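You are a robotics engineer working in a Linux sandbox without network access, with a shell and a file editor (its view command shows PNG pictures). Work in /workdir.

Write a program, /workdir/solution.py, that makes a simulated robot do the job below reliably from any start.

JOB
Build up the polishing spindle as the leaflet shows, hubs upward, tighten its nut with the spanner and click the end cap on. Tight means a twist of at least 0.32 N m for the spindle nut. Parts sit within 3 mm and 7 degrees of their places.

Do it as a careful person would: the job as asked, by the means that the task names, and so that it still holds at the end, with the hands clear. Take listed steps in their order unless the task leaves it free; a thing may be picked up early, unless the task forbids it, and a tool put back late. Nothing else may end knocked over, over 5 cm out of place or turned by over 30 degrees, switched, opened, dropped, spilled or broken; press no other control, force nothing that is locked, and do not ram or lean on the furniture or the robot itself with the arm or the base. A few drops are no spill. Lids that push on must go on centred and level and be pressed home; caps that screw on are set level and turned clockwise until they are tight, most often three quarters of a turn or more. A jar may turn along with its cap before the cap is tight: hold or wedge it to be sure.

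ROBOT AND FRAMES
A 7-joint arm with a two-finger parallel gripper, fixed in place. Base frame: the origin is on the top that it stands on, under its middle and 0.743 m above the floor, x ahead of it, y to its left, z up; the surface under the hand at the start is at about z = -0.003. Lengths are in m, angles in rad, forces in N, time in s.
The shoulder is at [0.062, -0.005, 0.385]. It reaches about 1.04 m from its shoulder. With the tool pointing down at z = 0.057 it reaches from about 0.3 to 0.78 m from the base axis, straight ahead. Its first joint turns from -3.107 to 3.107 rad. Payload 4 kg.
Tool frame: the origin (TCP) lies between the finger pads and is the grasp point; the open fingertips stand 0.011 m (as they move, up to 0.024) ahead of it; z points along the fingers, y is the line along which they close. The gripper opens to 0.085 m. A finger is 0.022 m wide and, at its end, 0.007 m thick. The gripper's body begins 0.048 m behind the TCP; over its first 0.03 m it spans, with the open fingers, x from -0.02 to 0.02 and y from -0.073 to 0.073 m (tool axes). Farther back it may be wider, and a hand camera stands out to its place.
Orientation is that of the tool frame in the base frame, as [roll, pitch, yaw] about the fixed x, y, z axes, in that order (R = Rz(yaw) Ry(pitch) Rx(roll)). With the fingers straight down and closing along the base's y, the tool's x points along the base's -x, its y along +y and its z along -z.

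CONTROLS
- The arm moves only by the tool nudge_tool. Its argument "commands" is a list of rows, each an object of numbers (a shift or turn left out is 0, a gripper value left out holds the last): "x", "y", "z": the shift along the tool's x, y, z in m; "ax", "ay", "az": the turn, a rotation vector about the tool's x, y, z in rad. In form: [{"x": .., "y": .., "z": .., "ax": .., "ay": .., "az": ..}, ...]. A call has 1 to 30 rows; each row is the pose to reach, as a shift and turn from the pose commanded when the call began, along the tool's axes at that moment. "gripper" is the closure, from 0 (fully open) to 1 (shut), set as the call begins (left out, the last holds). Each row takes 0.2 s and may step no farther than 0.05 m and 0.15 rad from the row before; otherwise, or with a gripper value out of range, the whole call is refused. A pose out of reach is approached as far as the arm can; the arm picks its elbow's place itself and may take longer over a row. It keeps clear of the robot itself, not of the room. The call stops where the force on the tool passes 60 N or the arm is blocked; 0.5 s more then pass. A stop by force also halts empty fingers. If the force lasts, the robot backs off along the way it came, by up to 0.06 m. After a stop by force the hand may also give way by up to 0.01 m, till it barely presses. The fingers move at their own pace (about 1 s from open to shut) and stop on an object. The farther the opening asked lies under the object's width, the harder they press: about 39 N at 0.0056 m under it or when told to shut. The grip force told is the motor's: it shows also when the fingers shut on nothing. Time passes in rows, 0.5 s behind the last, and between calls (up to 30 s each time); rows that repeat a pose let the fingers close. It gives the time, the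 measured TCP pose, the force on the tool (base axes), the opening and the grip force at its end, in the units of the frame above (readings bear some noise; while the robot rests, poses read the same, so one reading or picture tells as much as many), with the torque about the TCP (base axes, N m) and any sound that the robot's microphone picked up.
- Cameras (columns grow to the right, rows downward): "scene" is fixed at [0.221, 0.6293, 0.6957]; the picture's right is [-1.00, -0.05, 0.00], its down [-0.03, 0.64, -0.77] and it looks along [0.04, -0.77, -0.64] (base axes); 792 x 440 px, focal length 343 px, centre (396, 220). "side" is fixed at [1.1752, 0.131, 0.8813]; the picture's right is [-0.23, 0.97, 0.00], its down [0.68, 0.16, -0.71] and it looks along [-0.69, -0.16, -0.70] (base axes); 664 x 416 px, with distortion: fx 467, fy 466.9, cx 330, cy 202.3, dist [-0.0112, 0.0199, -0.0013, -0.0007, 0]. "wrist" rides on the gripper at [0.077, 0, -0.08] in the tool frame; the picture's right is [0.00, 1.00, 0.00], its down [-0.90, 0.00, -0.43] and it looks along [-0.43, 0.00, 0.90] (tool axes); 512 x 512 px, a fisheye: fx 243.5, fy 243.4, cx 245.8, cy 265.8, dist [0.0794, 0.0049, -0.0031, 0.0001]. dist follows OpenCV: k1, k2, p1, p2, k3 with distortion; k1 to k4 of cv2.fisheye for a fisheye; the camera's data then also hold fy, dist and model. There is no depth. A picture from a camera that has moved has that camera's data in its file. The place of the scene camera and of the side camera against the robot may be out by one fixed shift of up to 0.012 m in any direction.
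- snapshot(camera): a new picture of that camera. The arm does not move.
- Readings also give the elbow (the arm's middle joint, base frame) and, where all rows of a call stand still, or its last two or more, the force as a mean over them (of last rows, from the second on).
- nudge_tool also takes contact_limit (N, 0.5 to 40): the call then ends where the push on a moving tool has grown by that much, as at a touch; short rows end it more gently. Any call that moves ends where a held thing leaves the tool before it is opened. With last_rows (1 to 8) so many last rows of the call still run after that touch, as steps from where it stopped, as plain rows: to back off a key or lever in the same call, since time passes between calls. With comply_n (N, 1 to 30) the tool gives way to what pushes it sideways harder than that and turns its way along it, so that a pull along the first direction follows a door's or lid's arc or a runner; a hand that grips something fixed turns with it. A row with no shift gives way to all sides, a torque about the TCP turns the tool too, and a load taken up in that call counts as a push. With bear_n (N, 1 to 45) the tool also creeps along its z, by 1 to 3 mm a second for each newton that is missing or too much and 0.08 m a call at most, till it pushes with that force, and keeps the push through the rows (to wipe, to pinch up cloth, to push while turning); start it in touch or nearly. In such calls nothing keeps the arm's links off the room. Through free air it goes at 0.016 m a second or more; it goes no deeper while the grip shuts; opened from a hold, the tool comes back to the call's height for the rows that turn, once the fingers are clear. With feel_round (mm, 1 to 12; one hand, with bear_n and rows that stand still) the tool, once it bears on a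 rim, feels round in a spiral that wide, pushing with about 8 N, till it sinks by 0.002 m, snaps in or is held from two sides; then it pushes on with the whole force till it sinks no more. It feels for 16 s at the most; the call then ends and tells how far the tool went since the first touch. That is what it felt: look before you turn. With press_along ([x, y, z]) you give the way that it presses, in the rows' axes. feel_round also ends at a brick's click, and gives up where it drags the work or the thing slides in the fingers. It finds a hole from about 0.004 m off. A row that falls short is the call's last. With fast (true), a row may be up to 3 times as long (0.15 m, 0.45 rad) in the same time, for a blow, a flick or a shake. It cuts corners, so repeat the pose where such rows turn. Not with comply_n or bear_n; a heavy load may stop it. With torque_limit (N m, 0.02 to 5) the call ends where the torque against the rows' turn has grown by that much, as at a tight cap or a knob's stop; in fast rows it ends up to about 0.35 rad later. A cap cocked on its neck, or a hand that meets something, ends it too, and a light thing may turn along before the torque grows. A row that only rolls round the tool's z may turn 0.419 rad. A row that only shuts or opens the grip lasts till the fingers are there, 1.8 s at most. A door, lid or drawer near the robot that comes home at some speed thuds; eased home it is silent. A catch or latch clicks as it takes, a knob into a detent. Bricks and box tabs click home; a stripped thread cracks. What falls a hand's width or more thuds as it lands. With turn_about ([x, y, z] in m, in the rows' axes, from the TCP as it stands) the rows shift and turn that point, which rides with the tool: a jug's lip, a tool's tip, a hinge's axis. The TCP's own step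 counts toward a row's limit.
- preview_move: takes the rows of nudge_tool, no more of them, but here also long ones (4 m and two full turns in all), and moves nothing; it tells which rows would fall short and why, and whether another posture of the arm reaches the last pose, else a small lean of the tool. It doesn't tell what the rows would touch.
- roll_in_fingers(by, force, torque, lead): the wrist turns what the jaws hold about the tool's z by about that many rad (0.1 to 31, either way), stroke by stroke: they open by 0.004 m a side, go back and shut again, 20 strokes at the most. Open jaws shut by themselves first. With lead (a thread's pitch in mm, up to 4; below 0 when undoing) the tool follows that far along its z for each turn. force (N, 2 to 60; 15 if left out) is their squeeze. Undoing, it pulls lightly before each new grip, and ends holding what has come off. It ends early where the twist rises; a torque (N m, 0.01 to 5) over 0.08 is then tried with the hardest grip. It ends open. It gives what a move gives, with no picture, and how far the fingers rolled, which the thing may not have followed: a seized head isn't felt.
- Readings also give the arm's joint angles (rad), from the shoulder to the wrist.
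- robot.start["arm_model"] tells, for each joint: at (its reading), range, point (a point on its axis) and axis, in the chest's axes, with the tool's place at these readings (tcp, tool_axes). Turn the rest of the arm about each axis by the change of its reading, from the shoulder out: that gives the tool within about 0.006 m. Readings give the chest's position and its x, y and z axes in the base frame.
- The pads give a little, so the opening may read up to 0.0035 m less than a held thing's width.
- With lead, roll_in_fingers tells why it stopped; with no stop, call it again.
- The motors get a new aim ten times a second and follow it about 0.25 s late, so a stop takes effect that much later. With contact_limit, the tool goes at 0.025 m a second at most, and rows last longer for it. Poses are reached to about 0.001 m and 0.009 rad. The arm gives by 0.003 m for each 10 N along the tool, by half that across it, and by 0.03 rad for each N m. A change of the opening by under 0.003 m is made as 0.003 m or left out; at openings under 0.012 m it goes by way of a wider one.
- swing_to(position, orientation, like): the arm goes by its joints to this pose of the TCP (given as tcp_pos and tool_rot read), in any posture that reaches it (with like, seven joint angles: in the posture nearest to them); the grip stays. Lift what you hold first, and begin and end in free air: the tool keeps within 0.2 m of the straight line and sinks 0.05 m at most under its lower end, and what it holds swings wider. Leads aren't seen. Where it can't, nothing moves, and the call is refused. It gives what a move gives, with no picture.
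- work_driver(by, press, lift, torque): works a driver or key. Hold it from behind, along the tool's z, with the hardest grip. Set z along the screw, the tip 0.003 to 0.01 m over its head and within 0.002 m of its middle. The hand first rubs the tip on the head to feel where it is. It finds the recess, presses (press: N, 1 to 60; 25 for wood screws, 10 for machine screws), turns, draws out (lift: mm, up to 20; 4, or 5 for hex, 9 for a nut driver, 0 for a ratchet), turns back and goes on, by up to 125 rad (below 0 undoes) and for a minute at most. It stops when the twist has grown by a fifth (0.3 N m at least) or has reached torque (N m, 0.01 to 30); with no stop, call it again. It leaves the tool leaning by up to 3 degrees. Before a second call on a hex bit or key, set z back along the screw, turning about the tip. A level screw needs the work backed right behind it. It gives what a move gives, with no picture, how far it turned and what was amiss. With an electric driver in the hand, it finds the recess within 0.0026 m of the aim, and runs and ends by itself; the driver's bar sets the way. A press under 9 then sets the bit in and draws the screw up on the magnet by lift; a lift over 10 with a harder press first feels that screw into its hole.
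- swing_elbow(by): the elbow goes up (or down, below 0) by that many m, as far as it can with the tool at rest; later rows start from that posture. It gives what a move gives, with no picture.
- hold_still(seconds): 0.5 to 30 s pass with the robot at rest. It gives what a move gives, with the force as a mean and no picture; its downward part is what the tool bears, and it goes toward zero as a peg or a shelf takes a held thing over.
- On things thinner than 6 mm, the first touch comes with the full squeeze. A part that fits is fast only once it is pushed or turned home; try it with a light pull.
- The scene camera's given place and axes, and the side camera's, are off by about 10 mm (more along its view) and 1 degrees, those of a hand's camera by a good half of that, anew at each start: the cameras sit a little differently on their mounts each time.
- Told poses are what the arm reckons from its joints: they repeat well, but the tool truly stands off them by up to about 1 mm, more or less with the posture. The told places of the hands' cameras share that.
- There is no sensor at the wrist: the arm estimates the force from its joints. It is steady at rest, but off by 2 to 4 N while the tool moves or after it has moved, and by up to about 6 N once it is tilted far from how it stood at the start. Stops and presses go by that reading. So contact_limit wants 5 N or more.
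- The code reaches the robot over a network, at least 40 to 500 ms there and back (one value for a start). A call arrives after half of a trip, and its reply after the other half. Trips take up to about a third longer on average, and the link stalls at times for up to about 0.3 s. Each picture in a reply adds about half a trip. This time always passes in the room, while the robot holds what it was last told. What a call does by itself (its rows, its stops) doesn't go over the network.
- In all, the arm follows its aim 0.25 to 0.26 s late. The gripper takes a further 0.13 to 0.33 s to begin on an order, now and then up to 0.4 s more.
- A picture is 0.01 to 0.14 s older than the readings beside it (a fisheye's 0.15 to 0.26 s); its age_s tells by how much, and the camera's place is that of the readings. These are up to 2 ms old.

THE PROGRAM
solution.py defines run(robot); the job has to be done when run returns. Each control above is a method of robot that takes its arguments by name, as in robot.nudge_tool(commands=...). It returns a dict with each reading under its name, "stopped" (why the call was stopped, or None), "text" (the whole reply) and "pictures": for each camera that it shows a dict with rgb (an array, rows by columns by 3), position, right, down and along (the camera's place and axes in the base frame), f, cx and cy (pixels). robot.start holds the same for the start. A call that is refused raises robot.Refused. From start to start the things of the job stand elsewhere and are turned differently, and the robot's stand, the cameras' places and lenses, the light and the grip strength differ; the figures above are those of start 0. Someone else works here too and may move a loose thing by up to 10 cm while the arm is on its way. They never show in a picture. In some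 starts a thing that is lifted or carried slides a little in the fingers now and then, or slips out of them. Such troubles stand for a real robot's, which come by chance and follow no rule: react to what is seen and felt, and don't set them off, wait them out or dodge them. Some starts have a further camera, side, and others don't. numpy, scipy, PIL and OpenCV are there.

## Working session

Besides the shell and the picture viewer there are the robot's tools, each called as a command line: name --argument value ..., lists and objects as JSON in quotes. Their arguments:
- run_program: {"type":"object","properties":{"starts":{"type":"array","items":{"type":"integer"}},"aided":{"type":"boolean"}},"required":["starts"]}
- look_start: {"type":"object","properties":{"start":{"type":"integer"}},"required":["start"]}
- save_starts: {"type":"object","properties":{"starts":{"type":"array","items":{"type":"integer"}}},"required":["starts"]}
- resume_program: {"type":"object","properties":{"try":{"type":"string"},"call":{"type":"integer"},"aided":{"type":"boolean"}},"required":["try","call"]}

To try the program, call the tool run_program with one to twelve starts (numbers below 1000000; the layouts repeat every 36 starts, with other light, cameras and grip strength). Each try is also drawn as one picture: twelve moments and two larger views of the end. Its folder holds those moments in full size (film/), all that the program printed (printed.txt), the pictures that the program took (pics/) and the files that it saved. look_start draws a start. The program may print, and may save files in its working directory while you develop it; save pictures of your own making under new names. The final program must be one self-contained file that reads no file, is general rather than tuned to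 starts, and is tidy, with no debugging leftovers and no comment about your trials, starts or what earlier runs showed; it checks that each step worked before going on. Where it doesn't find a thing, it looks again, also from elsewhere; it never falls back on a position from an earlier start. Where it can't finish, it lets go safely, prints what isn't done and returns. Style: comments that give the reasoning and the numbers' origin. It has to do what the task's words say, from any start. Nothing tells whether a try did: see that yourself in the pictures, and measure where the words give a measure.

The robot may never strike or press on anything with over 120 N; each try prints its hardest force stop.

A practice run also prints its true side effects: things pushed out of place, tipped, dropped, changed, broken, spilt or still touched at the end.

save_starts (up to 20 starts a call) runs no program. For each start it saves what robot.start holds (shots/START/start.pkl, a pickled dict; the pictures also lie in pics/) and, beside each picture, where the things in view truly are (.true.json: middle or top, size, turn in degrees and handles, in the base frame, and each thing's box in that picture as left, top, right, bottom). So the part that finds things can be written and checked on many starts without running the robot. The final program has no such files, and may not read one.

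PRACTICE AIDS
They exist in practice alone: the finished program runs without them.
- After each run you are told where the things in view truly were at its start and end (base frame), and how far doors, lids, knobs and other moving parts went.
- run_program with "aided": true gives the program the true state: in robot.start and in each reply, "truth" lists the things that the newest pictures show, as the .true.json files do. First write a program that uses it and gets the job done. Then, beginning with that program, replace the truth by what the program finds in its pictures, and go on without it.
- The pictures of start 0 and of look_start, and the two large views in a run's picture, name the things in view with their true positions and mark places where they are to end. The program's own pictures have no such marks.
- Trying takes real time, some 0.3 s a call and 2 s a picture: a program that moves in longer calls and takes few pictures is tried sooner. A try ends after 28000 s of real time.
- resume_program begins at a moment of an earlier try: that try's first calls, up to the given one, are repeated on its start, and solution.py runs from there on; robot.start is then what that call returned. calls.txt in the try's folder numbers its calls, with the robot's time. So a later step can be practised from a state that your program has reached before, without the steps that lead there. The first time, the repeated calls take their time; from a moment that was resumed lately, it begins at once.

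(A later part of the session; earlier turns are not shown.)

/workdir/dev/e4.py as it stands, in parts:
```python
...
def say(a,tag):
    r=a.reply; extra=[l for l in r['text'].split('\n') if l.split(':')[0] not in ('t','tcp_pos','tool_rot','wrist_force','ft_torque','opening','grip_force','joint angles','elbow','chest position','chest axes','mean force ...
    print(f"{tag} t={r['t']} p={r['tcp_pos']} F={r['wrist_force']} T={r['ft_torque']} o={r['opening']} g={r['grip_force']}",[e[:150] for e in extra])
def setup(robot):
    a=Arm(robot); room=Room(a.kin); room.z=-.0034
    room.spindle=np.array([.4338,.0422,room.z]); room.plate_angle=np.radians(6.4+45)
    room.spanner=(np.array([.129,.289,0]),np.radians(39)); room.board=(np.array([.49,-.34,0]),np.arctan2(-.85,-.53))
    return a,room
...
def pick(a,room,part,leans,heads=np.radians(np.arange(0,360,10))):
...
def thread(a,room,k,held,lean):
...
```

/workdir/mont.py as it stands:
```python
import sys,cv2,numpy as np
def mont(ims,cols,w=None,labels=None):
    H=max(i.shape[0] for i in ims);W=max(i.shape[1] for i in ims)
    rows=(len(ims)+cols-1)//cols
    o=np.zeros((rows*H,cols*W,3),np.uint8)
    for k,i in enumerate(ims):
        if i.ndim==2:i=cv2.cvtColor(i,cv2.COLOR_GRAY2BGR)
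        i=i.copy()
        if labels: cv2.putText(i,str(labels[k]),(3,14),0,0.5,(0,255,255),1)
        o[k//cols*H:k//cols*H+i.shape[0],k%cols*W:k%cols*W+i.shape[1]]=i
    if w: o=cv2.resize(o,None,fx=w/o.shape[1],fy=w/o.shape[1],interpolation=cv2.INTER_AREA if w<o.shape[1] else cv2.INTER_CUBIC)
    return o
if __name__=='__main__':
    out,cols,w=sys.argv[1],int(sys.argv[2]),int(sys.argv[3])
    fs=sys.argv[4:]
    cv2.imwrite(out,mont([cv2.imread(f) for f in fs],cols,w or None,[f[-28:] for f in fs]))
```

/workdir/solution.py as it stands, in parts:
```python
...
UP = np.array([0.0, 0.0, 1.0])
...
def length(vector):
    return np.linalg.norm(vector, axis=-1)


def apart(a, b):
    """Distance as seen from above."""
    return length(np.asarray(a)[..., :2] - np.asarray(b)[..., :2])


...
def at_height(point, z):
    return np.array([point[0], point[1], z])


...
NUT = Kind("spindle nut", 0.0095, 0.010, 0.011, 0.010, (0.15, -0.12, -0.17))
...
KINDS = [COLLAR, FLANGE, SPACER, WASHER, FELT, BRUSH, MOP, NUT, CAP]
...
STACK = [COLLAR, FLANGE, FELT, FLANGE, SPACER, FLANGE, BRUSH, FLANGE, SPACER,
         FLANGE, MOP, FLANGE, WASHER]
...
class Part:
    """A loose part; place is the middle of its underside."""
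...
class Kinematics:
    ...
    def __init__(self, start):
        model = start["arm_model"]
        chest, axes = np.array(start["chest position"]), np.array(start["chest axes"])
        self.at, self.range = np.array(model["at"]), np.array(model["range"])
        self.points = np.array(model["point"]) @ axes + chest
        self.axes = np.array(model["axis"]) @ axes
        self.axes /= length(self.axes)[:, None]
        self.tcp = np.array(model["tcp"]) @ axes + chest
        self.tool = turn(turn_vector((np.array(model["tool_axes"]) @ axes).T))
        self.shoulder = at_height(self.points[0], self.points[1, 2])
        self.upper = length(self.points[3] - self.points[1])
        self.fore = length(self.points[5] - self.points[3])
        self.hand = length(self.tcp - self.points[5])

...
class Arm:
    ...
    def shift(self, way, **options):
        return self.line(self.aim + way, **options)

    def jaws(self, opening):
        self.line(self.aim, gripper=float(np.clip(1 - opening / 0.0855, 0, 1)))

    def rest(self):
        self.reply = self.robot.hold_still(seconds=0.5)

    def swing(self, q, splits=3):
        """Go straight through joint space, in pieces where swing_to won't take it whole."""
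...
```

```bash
cd /workdir/runs/009_start0; sed -E 's/\["joints allow[^"]*"//; s/: the force on the tool changed.*//' printed.txt | head -84 | grep -v route | cut -c1-150; ls pics/*wrist.png | tr '\n' ' '; python ../../mont.py ../../tmp/a.png 4 1900 $(ls pics/*wrist.png | sed -n '2,3p;6,7p;10,12p;18,20p;26,27p')
```

```text
shaft collar 32 head 60.0 gaps 0.016 0.059 [-0.58  1.34 -0.02  1.32 -1.2   1.02  2.57]
 touch t=10.1 p=[0.6539, -0.0793, 0.0173] F=[-1.2, -1.8, -1.6] T=[0.35, -0.25, 0.01] o=0.0542 g=0.1 , "stopped in row 10
  dz -0.00017041324314779477
 grip t=12.8 p=[0.6539, -0.0791, 0.0195] F=[-0.7, -1.9, -2.3] T=[0.4, -0.23, -0.11] o=0.036 g=38.0 ]
 lifted t=14.7 p=[0.6412, -0.1008, 0.0677] F=[-1.7, -3.0, -3.1] T=[0.46, -0.14, -0.23] o=0.036 g=38.2 ]
 place head 120.0 [-0.35  0.8   0.    1.5  -0.55  1.64  2.64] [-0.35  1.26  0.    1.44 -0.57  1.31  2.85]
 above t=19.3 p=[0.4389, 0.0333, 0.2734] F=[-1.3, -1.4, -2.1] T=[0.24, -0.04, 0.01] o=0.036 g=37.4 ]
 down t=29.2 p=[0.4392, 0.0331, 0.0583] F=[-1.2, -0.9, -0.1] T=[-0.05, -0.1, 0.14] o=0.0363 g=38.0 , "stopped in row 23
  short [ 0.0002 -0.      0.0086] [-0.38   1.244 -0.049  1.44  -0.525  1.302  2.812]
 down2 t=30.2 p=[0.4392, 0.0328, 0.0581] F=[-1.2, -0.1, -0.4] T=[0.01, -0.15, 0.14] o=0.0363 g=37.7 , "stopped in row 2
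  short [ 0.0002 -0.0003  0.0084]
 down2 t=31.3 p=[0.4394, 0.0327, 0.0581] F=[-1.1, -0.3, 0.2] T=[-0.02, -0.1, 0.19] o=0.0363 g=37.4 , "stopped in row 2
  short [ 0.0004 -0.0004  0.0084]
 down2 t=32.4 p=[0.4397, 0.0326, 0.0578] F=[-1.0, 0.3, -0.3] T=[-0.07, -0.06, 0.06] o=0.0363 g=37.0 , "stopped in row 2
  short [ 0.0007 -0.0005  0.0081]
[('shaft collar', [0.434, 0.042, 0.033], [0.027, 0.039], 0)]
flange 42 head 100.0 gaps 0.014 0.132 [-0.44  1.47 -0.01  0.89 -0.72  1.47  2.52]
 touch t=43.4 p=[0.5968, -0.0212, 0.0152] F=[-1.6, -1.5, -0.7] T=[0.25, -0.18, 0.03] o=0.0685 g=0.1 , "stopped in row 10
  dz -0.00025350306371283923
 grip t=46.1 p=[0.5962, -0.0209, 0.0183] F=[-0.7, -1.6, -2.1] T=[0.35, -0.11, -0.12] o=0.0496 g=38.0 ]
 lifted t=48.0 p=[0.6002, -0.0446, 0.0658] F=[-0.9, -1.9, -2.9] T=[0.4, 0.0, -0.01] o=0.0496 g=37.6 ]
 place head 130.0 [-0.28  0.85  0.    1.39 -0.47  1.74  2.68] [-0.28  1.26  0.01  1.34 -0.48  1.41  2.85]
 above t=52.6 p=[0.4398, 0.0356, 0.2728] F=[-1.3, 0.1, -1.0] T=[-0.03, -0.09, 0.15] o=0.0496 g=37.5 ]
 down t=62.4 p=[0.4394, 0.0349, 0.0604] F=[-1.3, -0.3, -0.9] T=[0.06, 0.16, 0.01] o=0.0496 g=37.8 , "stopped in row 22
  short [-0.0002 -0.0004 -0.0001] [-0.293  1.264 -0.014  1.34  -0.463  1.403  2.843]
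[('flange', [0.434, 0.042, 0.043], [0.039, 0.048], 0)]
felt wheel 33 head 100.0 gaps 0.066 0.162 [-0.28  1.48 -0.01  0.81 -0.82  1.45  2.38]
 touch t=73.1 p=[0.6489, 0.0707, 0.033] F=[-1.5, -1.1, -0.4] T=[0.12, -0.08, 0.1] o=0.0555 g=0.1 , "stopped in row 9
  dz -0.00022223724773541564
 grip t=75.4 p=[0.6488, 0.0707, 0.0351] F=[-1.3, -0.4, -2.5] T=[0.27, -0.16, -0.03] o=0.0397 g=35.4 ]
 lifted t=77.5 p=[0.6531, 0.0463, 0.0828] F=[-2.2, -0.5, -1.9] T=[0.04, -0.15, -0.28] o=0.0397 g=35.3 ]
 place head 130.0 [-0.28  0.83  0.    1.37 -0.48  1.77  2.67] [-0.28  1.21  0.01  1.36 -0.47  1.44  2.84]
 above t=82.5 p=[0.441, 0.0344, 0.2888] F=[-0.6, 0.1, -2.2] T=[-0.01, -0.02, 0.14] o=0.0397 g=35.4 ]
 down t=91.8 p=[0.4408, 0.0344, 0.0863] F=[-1.8, 0.5, 0.6] T=[0.01, -0.1, 0.31] o=0.0397 g=35.3 , "stopped in row 21
  short [0.0003 0.0002 0.0002] [-0.305  1.213 -0.04   1.358 -0.436  1.428  2.808]
[('felt wheel', [0.434, 0.042, 0.062], [0.048, 0.076], 0)]
flange 45 head 120.0 gaps 0.016 0.115 [-0.08  1.43 -0.01  1.02 -0.74  1.4   2.58]
 touch t=103.7 p=[0.5496, 0.1741, 0.0152] F=[-0.3, 0.0, 0.2] T=[-0.06, -0.1, 0.24] o=0.0676 g=0.1 , "stopped in row 9
  dz -0.00025350306371283923
 grip t=106.0 p=[0.5499, 0.1743, 0.018] F=[-0.8, -0.5, -0.8] T=[0.03, -0.12, 0.0] o=0.0515 g=34.7 ]
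 lifted t=108.0 p=[0.5613, 0.1525, 0.0671] F=[0.3, -0.1, -1.1] T=[-0.09, 0.02, -0.06] o=0.0515 g=34.9 ]
 place head 120.0 [-0.35  0.8   0.    1.5  -0.55  1.64  2.64] [-0.35  1.15  0.    1.49 -0.56  1.35  2.82]
 above t=112.5 p=[0.4382, 0.0343, 0.2721] F=[-2.4, -1.7, -0.6] T=[0.05, -0.26, 0.01] o=0.0515 g=34.6 ]
 down t=120.8 p=[0.4389, 0.0336, 0.0971] F=[-1.9, -0.8, -0.4] T=[-0.07, -0.15, 0.07] o=0.0515 g=34.4 , "stopped in row 19
  short [ 0.0005 -0.0007 -0.0001] [-0.351  1.159  0.     1.48  -0.559  1.358  2.82 ]
[('flange', [0.434, 0.042, 0.08], [0.076, 0.085], 0)]
spacer 27 head 50.0 gaps 0.104 0.074 [-0.54  1.51 -0.01  0.8  -1.15  1.06  2.14]
 touch t=132.4 p=[0.7829, -0.1434, 0.0185] F=[-2.6, -3.4, -1.9] T=[0.33, -0.35, 0.12] o=0.0403 g=0.2 , "stopped in row 10
  dz -0.00021743999408986234
 grip t=135.2 p=[0.7825, -0.1417, 0.02] F=[-2.2, -2.1, -3.4] T=[0.31, -0.5, -0.07] o=0.0229 g=37.5 ]
 lifted t=137.3 p=[0.7666, -0.161, 0.068] F=[-2.5, -3.7, -2.5] T=[0.54, -0.34, 0.06] o=0.0229 g=38.3 ]
 place head 120.0 [-0.35  0.8   0.    1.5  -0.55  1.65  2.64] [-0.35  1.13  0.    1.49 -0.56  1.37  2.81]
 above t=142.0 p=[0.4388, 0.0329, 0.2744] F=[-1.5, -0.6, -0.8] T=[0.16, -0.07, 0.11] o=0.0229 g=38.0 ]
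 down t=149.9 p=[0.4392, 0.0325, 0.1081] F=[-1.1, 0.4, 0.1] T=[-0.05, -0.06, 0.23] o=0.0229 g=38.4 , "stopped in row 18
  short [-0.     -0.0003 -0.0001] [-0.38   1.136 -0.052  1.487 -0.517  1.349  2.777]
[('flange', [0.434, 0.042, 0.08], [0.076, 0.085], 0)]
flange 42 head 270.0 gaps 0.014 0.146 [ 0.67  1.38  0.02  1.18 -2.44 -1.34  0.47]
 touch t=170.2 p=[0.5238, 0.1085, 0.0155] F=[2.7, 0.7, 1.5] T=[-0.02, 0.15, -0.12] o=0.0679 g=0.1 , "stopped in row 10
  dz 4.649693628716242e-05
 grip t=172.9 p=[0.5226, 0.1073, 0.0184] F=[2.7, 0.9, 0.4] T=[-0.15, 0.26, -0.41] o=0.0496 g=37.6 ]
 lifted t=174.8 p=[0.5214, 0.1326, 0.0667] F=[3.5, 0.8, -0.8] T=[-0.14, 0.28, -0.52] o=0.0496 g=38.4 ]
 place head 260.0 [ 0.62  0.76  0.    1.59 -2.54 -1.56  0.52] [ 0.62  1.07  0.01  1.6  -2.52 -1.3   0.35]
 above t=179.3 p=[0.4354, 0.0503, 0.272] F=[3.0, 0.7, -0.2] T=[-0.18, 0.26, -0.07] o=0.0496 g=38.3 ]
 down t=186.4 p=[0.4355, 0.0503, 0.1246] F=[3.5, 2.0, 2.4] T=[0.0, 0.2, -0.27] o=0.0496 g=37.8 , "stopped in row 16
  short [ 0.0003 -0.0001  0.0002] [ 0.604  1.073 -0.016  1.592 -2.501 -1.316  0.332]
[('flange', [0.434, 0.042, 0.107], [0.103, 0.112], 0)]
brush wheel 40 head 260.0 gaps 0.036 0.095 [ 0.26  1.29  0.02  1.42 -2.23 -1.15  0.45]
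 touch t=199.6 p=[0.5383, -0.1137, 0.0329] F=[2.6, 0.5, 2.0] T=[-0.02, 0.03, -0.18] o=0.0555 g=0.4 , "stopped in row 9
  dz -0.0003222372477354185
 grip t=201.8 p=[0.5373, -0.1138, 0.0354] F=[3.4, 0.3, 1.0] T=[-0.11, 0.19, -0.4] o=0.0384 g=32.6 ]
 lifted t=203.7 p=[0.5414, -0.0897, 0.0833] F=[3.2, 1.7, 0.7] T=[-0.15, 0.16, -0.24] o=0.0384 g=32.1 ]
pics/000_wrist.png pics/005_wrist.png pics/017_wrist.png pics/023_wrist.png pics/027_wrist.png pics/031_wrist.png pics/044_wrist.png pics/047_wrist.png pics/050_wrist.png pics/055_wrist.png pics/067_wrist.png pics/070_wrist.png pics/073_wrist.png pics/079_wrist.png pics/091_wrist.png pics/094_wrist.png pics/097_wrist.png pics/102_wrist.png pics/113_wrist.png pics/116_wrist.png pics/119_wrist.png pics/126_wrist.png pics/138_wrist.png pics/141_wrist.png pics/144_wrist.png pics/149_wrist.png pics/161_wrist.png pics/163_wrist.png pics/166_wrist.png pics/177_wrist.png 
```

View /workdir/tmp/a.png

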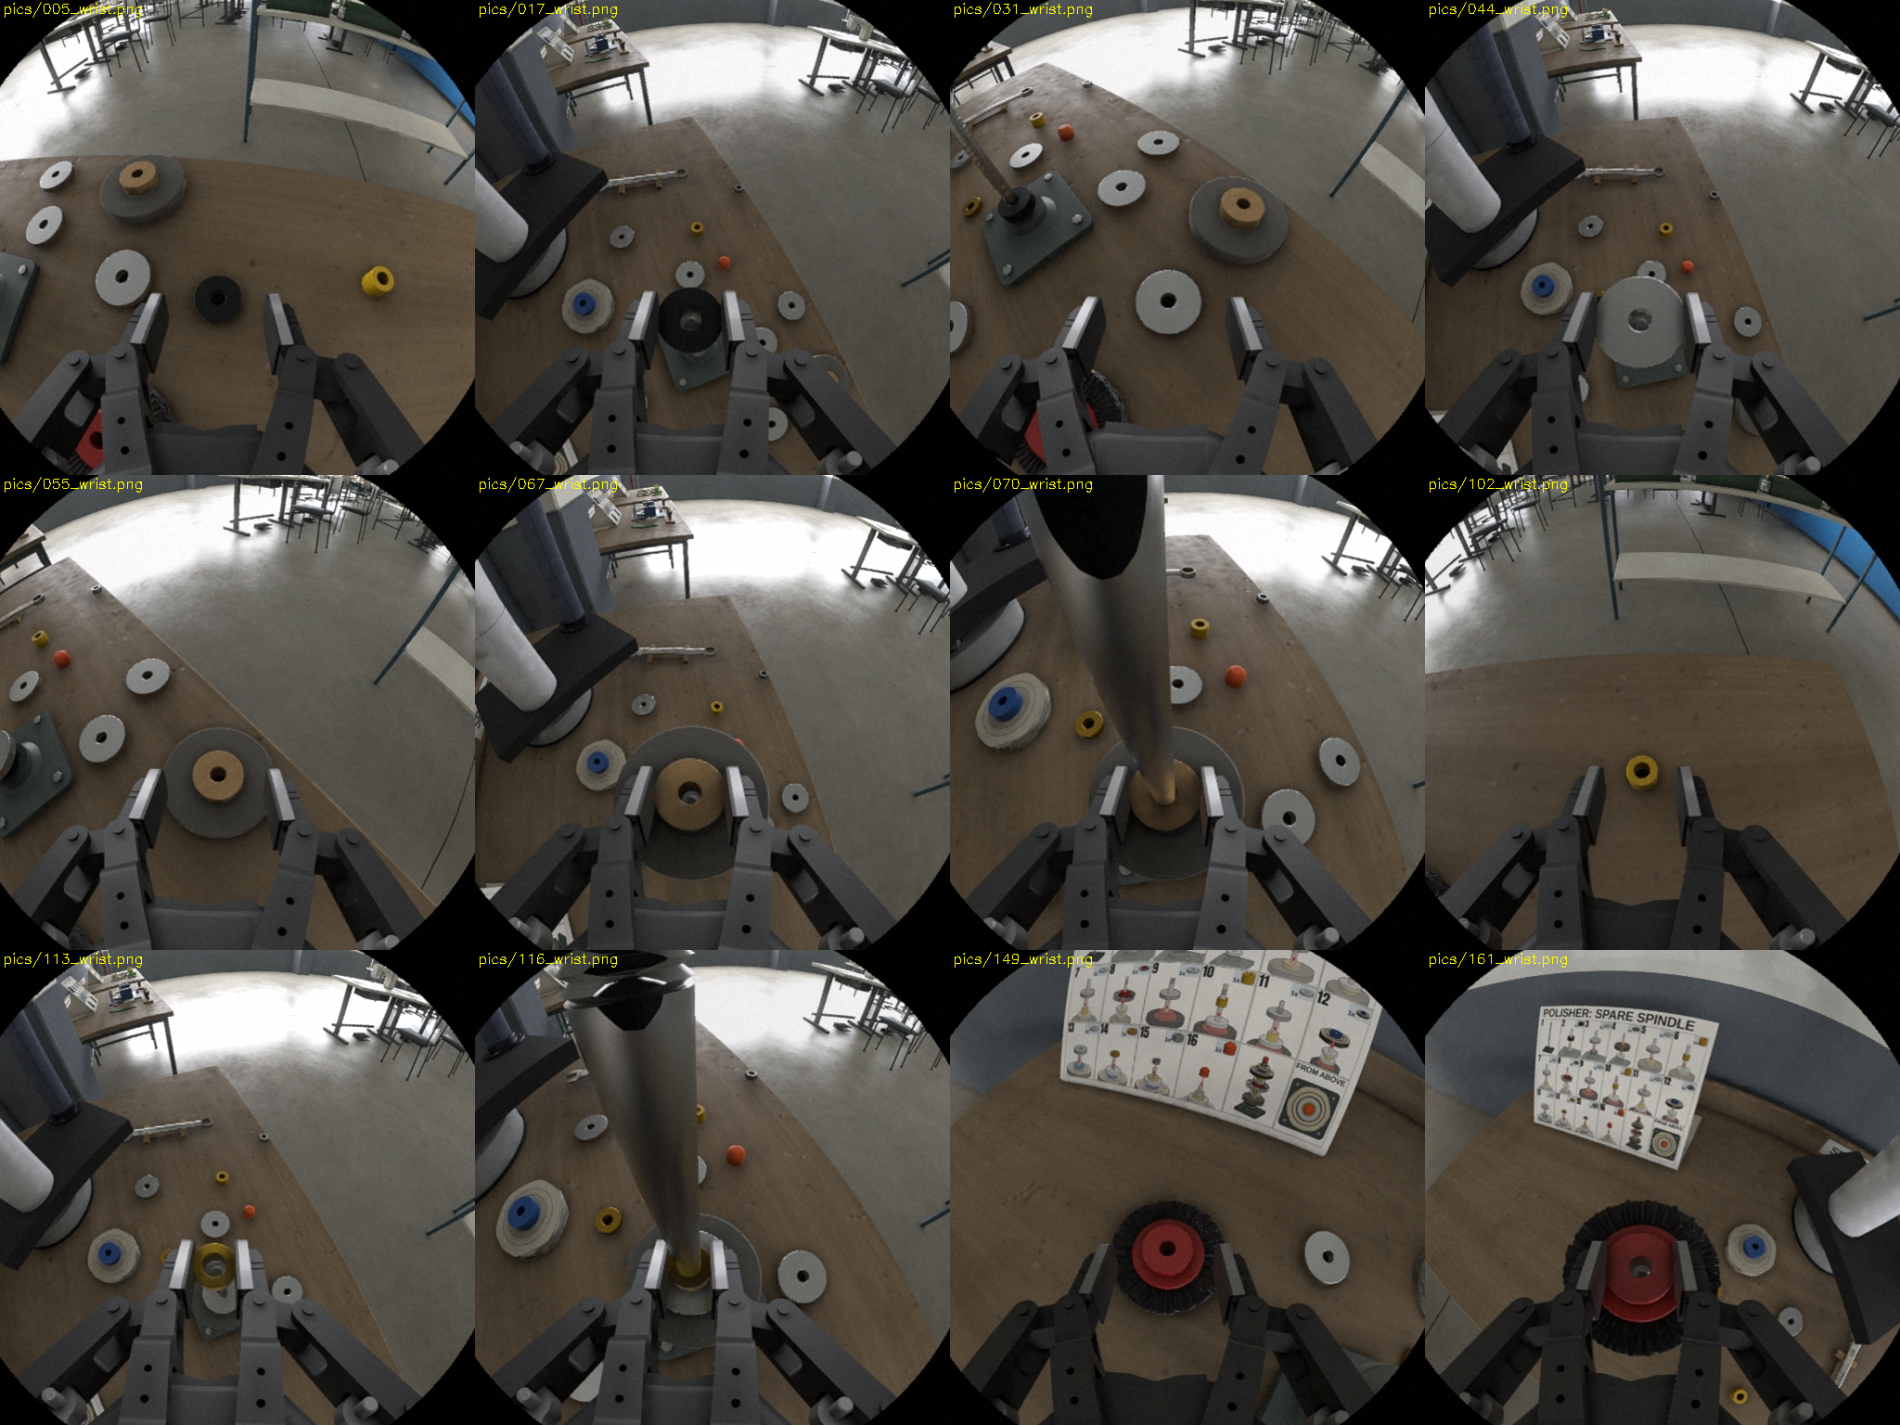

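```bash
cd /workdir/runs/009_start0; ls film; tail -16 calls.txt | tr '\n' ';'; sed -n 8,22p calls.txt | tr '\n' ';'; python ../../mont.py ../../tmp/a.png 3 1900 pics/023_wrist.png pics/047_wrist.png pics/177_wrist.png
```

```text
00_0s.png
01_17s.png
02_35s.png
03_51s.png
04_74s.png
05_97s.png
06_110s.png
07_135s.png
08_168s.png
09_196s.png
10_220s.png
11_251s.png
141 219.6 s nudge_tool;142 221.1 s swing_to;143 225.6 s swing_to;144 230.2 s swing_to;145 234.9 s swing_to;146 239.4 s swing_to;147 240.6 s swing_to;148 241.7 s hold_still;149 241.8 s snapshot;150 242.8 s nudge_tool;151 245.2 s nudge_tool;152 246.0 s nudge_tool;153 247.4 s nudge_tool;154 248.2 s nudge_tool;155 249.3 s nudge_tool;156 250.7 s swing_to;8 12.8 s nudge_tool;9 13.5 s nudge_tool;10 14.7 s nudge_tool;11 17.3 s swing_to;12 18.2 s swing_to;13 19.3 s nudge_tool;14 19.4 s snapshot;15 29.2 s nudge_tool;16 30.2 s nudge_tool;17 31.3 s nudge_tool;18 32.4 s nudge_tool;19 32.4 s snapshot;20 34.0 s nudge_tool;21 35.4 s nudge_tool;22 35.5 s snapshot;
```

View /workdir/tmp/a.png

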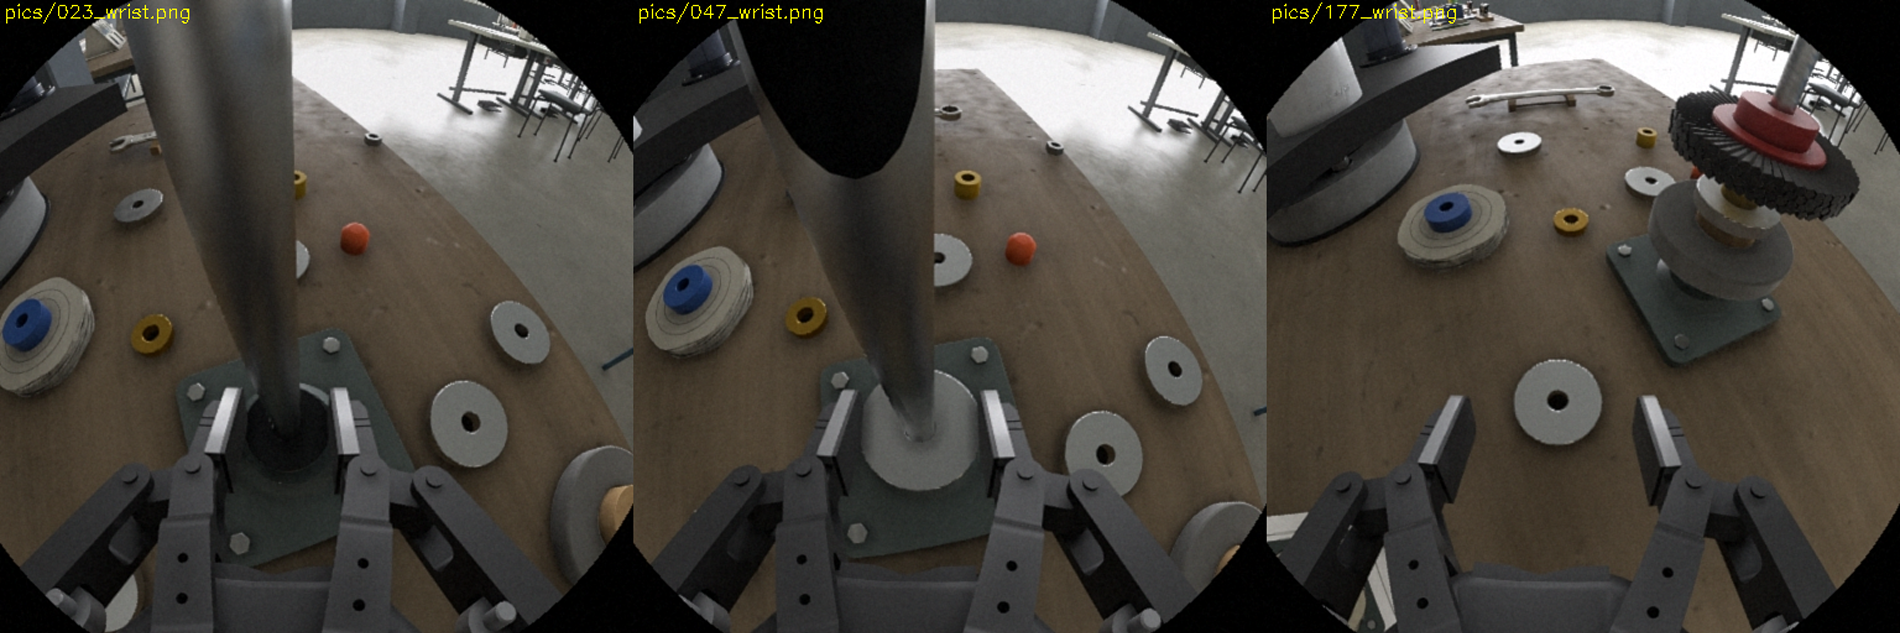

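```bash
cd /workdir/src; cat > ../dev/e5.py <<'E'
import pickle
LEAN=np.radians(56)
def fix(robot):
    print(list(robot.start))
    if 'arm_model' not in robot.start: robot.start['arm_model']=MODEL
def run(robot):
    fix(robot)
    a,room=setup(robot); KN={k.name:k for k in KINDS}; say(a,'start')
    a.jaws(.085); a.shift(.1*UP)
    T=robot.snapshot(camera='scene')['truth']
    room.parts=[Part(KN[t['name']],at_height(t['centre'],room.z),np.radians(t['yaw'])) for t in T if t['name'] in KN and t['centre'][2]<.02]
    room.stack=STACK[:7]
    for n,k in enumerate(STACK[7:]):
        part=max((p for p in room.parts if p.kind is k),key=lambda p:apart(p.place,a.kin.shoulder))
        held,lean=pick(a,room,part,[LEAN]); room.parts.remove(part)
        low,R=thread(a,room,k,held,lean)
        a.jaws(2*k.radius+.012); a.shift(-.06*R[:,2]); room.stack.append(k)
    part=[p for p in room.parts if p.kind is NUT][0]
    held,lean=pick(a,room,part,[0.],part.angle+np.pi/2+np.arange(6)*np.pi/3); room.parts.remove(part)
    low,R=thread(a,room,NUT,held,lean)
    a.rest();say(a,'rest'); robot.snapshot(camera='wrist'); a.rest()
E
python - <<'E'
import pickle
open('../dev/model0.py','w').write('MODEL='+repr(pickle.load(open('../shots/0/start.pkl','rb'))['arm_model'])+'\n')
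E
sed -i "s/'chest axes','mean force')\]/'chest axes','mean force') and 'joints allow' not in l and 'changed by as much' not in l]/; s/\[e\[:150\] for e in extra\]/'STOP' if r['stopped'] else '',*[e[:260] for e in extra]/" ../dev/e4.py
cat *.py ../dev/{model0,e4,e5}.py > ../solution.py
```

```text
(no output)
```

resume_program --try "runs/009_start0" --call 156 --aided true

```text
start 0: the program crashed; ended at 268 s after 14 calls; force stops 0; side effects: none; picture: runs/010_start0/film.png
truly, at the start (base frame, m): shaft collar middle [0.659, -0.07, 0.003], turned 132.0 degrees; flange middle [0.595, -0.012, 0.001], turned 62.0 degrees; felt wheel middle [0.647, 0.081, 0.011], turned -141.0 degrees; flange middle [0.357, 0.146, 0.001], turned 112.0 degrees; spacer middle [0.79, -0.134, 0.006], turned -130.0 degrees; flange middle [0.545, 0.182, 0.001], turned 144.0 degrees; brush wheel middle [0.536, -0.124, 0.011], turned 42.0 degrees; flange middle [0.194, 0.146, 0.001], turned 159.0 degrees; spacer middle [0.32, 0.236, 0.006], turned 6.0 degrees; flange middle [0.389, -0.089, 0.001], turned 172.0 degrees; mop wheel middle [0.228, -0.003, 0.011], turned -122.0 degrees; flange middle [0.523, 0.099, 0.001], turned -124.0 degrees; thrust washer middle [0.318, 0.051, 0.001], turned 163.0 degrees; spindle nut middle [0.345, 0.385, 0.001], turned 162.0 degrees; end cap middle [0.4, 0.197, 0.006], turned 102.0 degrees
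truly, at the end (base frame, m): shaft collar middle [0.434, 0.042, 0.033], turned -165.0 degrees; flange middle [0.434, 0.042, 0.043], turned 93.0 degrees; felt wheel middle [0.434, 0.042, 0.062], turned -112.0 degrees; flange middle [0.357, 0.146, 0.001], turned 112.0 degrees; spacer middle [0.434, 0.042, 0.094], turned -60.0 degrees; flange middle [0.434, 0.042, 0.08], turned 145.0 degrees; brush wheel middle [0.434, 0.042, 0.125], turned 44.0 degrees; flange middle [0.194, 0.146, 0.001], turned 159.0 degrees; spacer middle [0.32, 0.236, 0.006], turned 6.0 degrees; flange middle [0.45, -0.096, 0.001], turned 139.0 degrees; mop wheel middle [0.228, -0.003, 0.011], turned -122.0 degrees; flange middle [0.434, 0.042, 0.107], turned -135.0 degrees; thrust washer middle [0.318, 0.051, 0.001], turned 163.0 degrees; spindle nut middle [0.345, 0.385, 0.001], turned 162.0 degrees; end cap middle [0.4, 0.197, 0.006], turned 102.0 degrees; leaflet middle [0.445, -0.403, 0.129], turned 146.0 degrees
['stopped', 'text', 't', 'tcp_pos', 'tool_rot', 'wrist_force', 'ft_torque', 'opening', 'grip_force', 'joint angles', 'elbow', 'chest position', 'chest axes', 'truth', 'pictures', 'arm_model']
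start t=250.7 p=[0.4318, -0.0955, 0.1371] F=[-0.2, -1.7, -0.7] T=[0.29, 0.03, 0.12] o=0.0425 g=0.0 STOP stopped: the held thing left the tool; the commanded pose is now the measured one
flange 42 head 120.0 gaps 0.039 0.042 [-0.59  1.41 -0.01  1.14  2.77 -1.52 -0.25]
 route 1 0.0
 touch t=261.9 p=[0.4234, -0.1051, 0.015] F=[-2.1, -1.3, 0.7] T=[0.03, 0.02, -0.03] o=0.0685 g=0.6 STOP
  dz -0.00018950958688357736
 grip t=264.7 p=[0.4236, -0.1053, 0.0181] F=[-2.1, -1.0, -1.4] T=[0.1, 0.03, -0.31] o=0.0512 g=38.1 
 lifted t=266.7 p=[0.4361, -0.127, 0.0655] F=[-2.1, -1.3, -0.9] T=[0.03, -0.08, -0.32] o=0.0512 g=37.9 
 place head 110.0 [-0.42  0.77  0.    1.61  2.5  -1.56 -0.52] [-0.42  1.01 -0.    1.62  2.49 -1.36 -0.37]
 route 2 0.0
Traceback (most recent call last):
  File "solution.py", line 710, in run
    low,R=thread(a,room,k,held,lean)
          ~~~~~~^^^^^^^^^^^^^^^^^^^^
  File "solution.py", line 679, in thread
    goto(a,room,ch[b,0],ex); a.line(top[j]-.014*UP,rest=2); say(a,' above');a.robot.snapshot(camera='wrist')
    ~~~~^^^^^^^^^^^^^^^^^^^
  File "solution.py", line 653, in goto
    for x in w: a.swing(x)
                ~~~~~~~^^^
  File "solution.py", line 280, in swing
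    raise Trouble(f"a swing ended early: {reply['stopped']}")
<run_path>.Trouble: a swing ended early: the held thing left the tool; the commanded pose is now the measured one
```

```bash
cd /workdir/src; tail -4 ../runs/010_start0/calls.txt; cat > ../dev/e6.py <<'E'
def tr(robot,a,name='flange'):
    T=robot.snapshot(camera='wrist')['truth']
    t=min((t for t in T if t['name']==name),key=lambda t:length(t['centre']-a.place)); print('   ',t['centre'],((t['centre']-a.place)@a.axes*1e3).round(1),t['yaw'],t['tilt'],t['foot_top_z'])
def run(robot):
    a,room=setup(robot); say(a,'s'); tr(robot,a)
    a.reply=robot.hold_still(seconds=3); say(a,'h'); tr(robot,a)
    for i in range(3):
        a.shift([.01,.01,.03]); say(a,'m'); tr(robot,a)
    for i in range(2):
        q=a.joints+[.0,-.15,0,.1,0,0,0]; a.swing(q); say(a,'sw'); tr(robot,a)
    q=a.joints+[.3,0,0,0,0,0,0]; a.swing(q); say(a,'sw'); tr(robot,a)
E
cat *.py ../dev/{model0,e4,e5,e6}.py > ../solution.py
```

```text
167 264.7 s nudge_tool
168 265.5 s nudge_tool
169 266.7 s nudge_tool
170 268.2 s swing_to
```

resume_program --try "runs/010_start0" --call 169 --aided true

```text
start 0: the program ran to its end; ended at 279 s after 15 calls; force stops 0; side effects: none; picture: runs/011_start0/film.png
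truly, at the start (base frame, m): shaft collar middle [0.659, -0.07, 0.003], turned 132.0 degrees; flange middle [0.595, -0.012, 0.001], turned 62.0 degrees; felt wheel middle [0.647, 0.081, 0.011], turned -141.0 degrees; flange middle [0.357, 0.146, 0.001], turned 112.0 degrees; spacer middle [0.79, -0.134, 0.006], turned -130.0 degrees; flange middle [0.545, 0.182, 0.001], turned 144.0 degrees; brush wheel middle [0.536, -0.124, 0.011], turned 42.0 degrees; flange middle [0.194, 0.146, 0.001], turned 159.0 degrees; spacer middle [0.32, 0.236, 0.006], turned 6.0 degrees; flange middle [0.389, -0.089, 0.001], turned 172.0 degrees; mop wheel middle [0.228, -0.003, 0.011], turned -122.0 degrees; flange middle [0.523, 0.099, 0.001], turned -124.0 degrees; thrust washer middle [0.318, 0.051, 0.001], turned 163.0 degrees; spindle nut middle [0.345, 0.385, 0.001], turned 162.0 degrees; end cap middle [0.4, 0.197, 0.006], turned 102.0 degrees
truly, at the end (base frame, m): felt wheel middle [0.434, 0.042, 0.062], turned -112.0 degrees; flange middle [0.357, 0.146, 0.001], turned 112.0 degrees; flange middle [0.434, 0.042, 0.08], turned 145.0 degrees; brush wheel middle [0.434, 0.042, 0.125], turned 44.0 degrees; flange middle [0.194, 0.146, 0.001], turned 159.0 degrees; spacer middle [0.32, 0.236, 0.006], turned 6.0 degrees; flange middle [0.53, -0.199, 0.001], turned -110.0 degrees; mop wheel middle [0.228, -0.003, 0.011], turned -122.0 degrees; thrust washer middle [0.318, 0.051, 0.001], turned 163.0 degrees; spindle nut middle [0.345, 0.385, 0.001], turned 162.0 degrees; end cap middle [0.4, 0.197, 0.006], turned 102.0 degrees
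s t=267.3 p=[0.4361, -0.1267, 0.0654] F=[0.0, 0.3, -0.5] T=[-0.13, 0.19, 0.06] o=0.0418 g=0.0 
    [0.53, -0.199, 0.001] [-114.8   45.2  -54.5] -110.0 0 [-0.003, 0.006]
h t=271.0 p=[0.4362, -0.1265, 0.0653] F=[0.4, 0.3, -0.3] T=[-0.14, 0.2, 0.12] o=0.0418 g=0.0 
    [0.53, -0.199, 0.001] [-114.7   45.   -54.9] -110.0 0 [-0.003, 0.006]
m t=272.1 p=[0.4458, -0.1163, 0.0954] F=[-0.5, -0.6, -1.3] T=[0.19, -0.07, -0.16] o=0.0418 g=0.1 
    [0.53, -0.199, 0.001] [-142.    31.6  -41.1] -110.0 0 [-0.003, 0.006]
m t=273.2 p=[0.4559, -0.1064, 0.1255] F=[-0.4, 0.3, 0.1] T=[-0.11, -0.05, 0.0] o=0.0418 g=0.0 
    [0.434, 0.042, 0.08] [ 40.8  55.4 140.9] 145.0 0 [0.076, 0.085]
m t=274.3 p=[0.4662, -0.0973, 0.1558] F=[-2.0, -1.1, -0.1] T=[0.13, -0.23, -0.32] o=0.0418 g=0.1 
    [0.434, 0.042, 0.08] [ 14.2  42.  155.6] 145.0 0 [0.076, 0.085]
sw t=275.6 p=[0.4597, -0.0918, 0.2145] F=[0.4, -1.3, -2.2] T=[0.16, 0.12, -0.11] o=0.0418 g=0.0 
    [0.434, 0.042, 0.08] [-31.8  41.  184.3] 145.0 0 [0.076, 0.085]
sw t=276.8 p=[0.4456, -0.0825, 0.2691] F=[-0.8, 0.4, -0.5] T=[0.14, -0.01, 0.05] o=0.0418 g=0.1 
    [0.434, 0.042, 0.08] [-77.2  41.1 209.2] 145.0 0 [0.076, 0.085]
sw t=278.5 p=[0.4527, 0.0352, 0.2693] F=[0.9, 0.0, -0.1] T=[-0.09, -0.04, 0.04] o=0.0418 g=0.0 
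    [0.434, 0.042, 0.08] [-134.5  -17.2  133.6] 145.0 0 [0.076, 0.085]
```

resume_program --try "runs/009_start0" --call 154 --aided true

```text
start 0: the program ran to its end; ended at 260 s after 15 calls; force stops 0; side effects: none; picture: runs/012_start0/film.png
truly, at the start (base frame, m): shaft collar middle [0.659, -0.07, 0.003], turned 132.0 degrees; flange middle [0.595, -0.012, 0.001], turned 62.0 degrees; felt wheel middle [0.647, 0.081, 0.011], turned -141.0 degrees; flange middle [0.357, 0.146, 0.001], turned 112.0 degrees; spacer middle [0.79, -0.134, 0.006], turned -130.0 degrees; flange middle [0.545, 0.182, 0.001], turned 144.0 degrees; brush wheel middle [0.536, -0.124, 0.011], turned 42.0 degrees; flange middle [0.194, 0.146, 0.001], turned 159.0 degrees; spacer middle [0.32, 0.236, 0.006], turned 6.0 degrees; flange middle [0.389, -0.089, 0.001], turned 172.0 degrees; mop wheel middle [0.228, -0.003, 0.011], turned -122.0 degrees; flange middle [0.523, 0.099, 0.001], turned -124.0 degrees; thrust washer middle [0.318, 0.051, 0.001], turned 163.0 degrees; spindle nut middle [0.345, 0.385, 0.001], turned 162.0 degrees; end cap middle [0.4, 0.197, 0.006], turned 102.0 degrees
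truly, at the end (base frame, m): shaft collar middle [0.434, 0.042, 0.033], turned -165.0 degrees; flange middle [0.434, 0.042, 0.043], turned 93.0 degrees; felt wheel middle [0.434, 0.042, 0.062], turned -112.0 degrees; flange middle [0.357, 0.146, 0.001], turned 112.0 degrees; spacer middle [0.434, 0.042, 0.094], turned -60.0 degrees; flange middle [0.434, 0.042, 0.08], turned 145.0 degrees; brush wheel middle [0.434, 0.042, 0.125], turned 44.0 degrees; flange middle [0.194, 0.146, 0.001], turned 159.0 degrees; spacer middle [0.32, 0.236, 0.006], turned 6.0 degrees; flange middle [0.41, -0.069, 0.001], turned 159.0 degrees; mop wheel middle [0.228, -0.003, 0.011], turned -122.0 degrees; flange middle [0.434, 0.042, 0.107], turned -135.0 degrees; thrust washer middle [0.318, 0.051, 0.001], turned 163.0 degrees; spindle nut middle [0.345, 0.385, 0.001], turned 162.0 degrees; end cap middle [0.4, 0.197, 0.006], turned 102.0 degrees; spanner middle [0.129, 0.289, 0.011], turned -141.0 degrees
s t=248.2 p=[0.3936, -0.0969, 0.0343] F=[-0.3, -0.9, -1.2] T=[0.12, -0.04, -0.09] o=0.0521 g=32.8 
    [0.389, -0.089, 0.016] [-9.4 -0.1 18.2] 172.0 0 [0.012, 0.021]
h t=251.8 p=[0.3938, -0.097, 0.034] F=[-0.3, -1.3, -1.3] T=[0.17, -0.03, -0.11] o=0.0521 g=33.0 
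    [0.389, -0.089, 0.016] [-9.1 -0.2 18.1] 172.0 0 [0.012, 0.021]
m t=252.9 p=[0.4035, -0.0874, 0.0643] F=[0.2, 0.4, -0.4] T=[-0.14, 0.09, 0.12] o=0.0521 g=33.1 
    [0.399, -0.079, 0.046] [-9.2  0.3 18.5] 172.0 0 [0.041, 0.051]
m t=254.2 p=[0.4138, -0.0764, 0.0939] F=[-0.3, -0.5, -0.6] T=[0.02, -0.06, -0.17] o=0.0425 g=0.0 STOP stopped in row 2: the held thing left the tool; the commanded pose is now the measured one
    [0.41, -0.069, 0.001] [-70.2   0.2  61.4] 159.0 0 [-0.003, 0.006]
m t=255.3 p=[0.4238, -0.0664, 0.1239] F=[-1.1, -0.3, -1.3] T=[0.13, -0.08, -0.08] o=0.0425 g=0.1 
    [0.434, 0.042, 0.107] [38.4 63.2 81.6] -135.0 0 [0.102, 0.111]
sw t=256.6 p=[0.4169, -0.0604, 0.1785] F=[-2.2, -0.8, -0.7] T=[0.03, -0.14, -0.29] o=0.0425 g=0.0 
    [0.434, 0.042, 0.107] [ -7.8  63.8 108.5] -135.0 0 [0.102, 0.111]
sw t=257.8 p=[0.4033, -0.051, 0.2288] F=[-2.1, -0.7, -1.7] T=[0.17, -0.29, -0.19] o=0.0425 g=0.1 
    [0.434, 0.042, 0.107] [-52.5  66.4 131.4] -135.0 0 [0.102, 0.111]
sw t=259.5 p=[0.4017, 0.0184, 0.2288] F=[4.4, -42.2, 5.2] T=[0.63, -0.11, -1.38] o=0.04 g=0.0 
    [0.434, 0.042, 0.107] [-95.5  35.7  77.8] -135.0 0 [0.102, 0.111]
```

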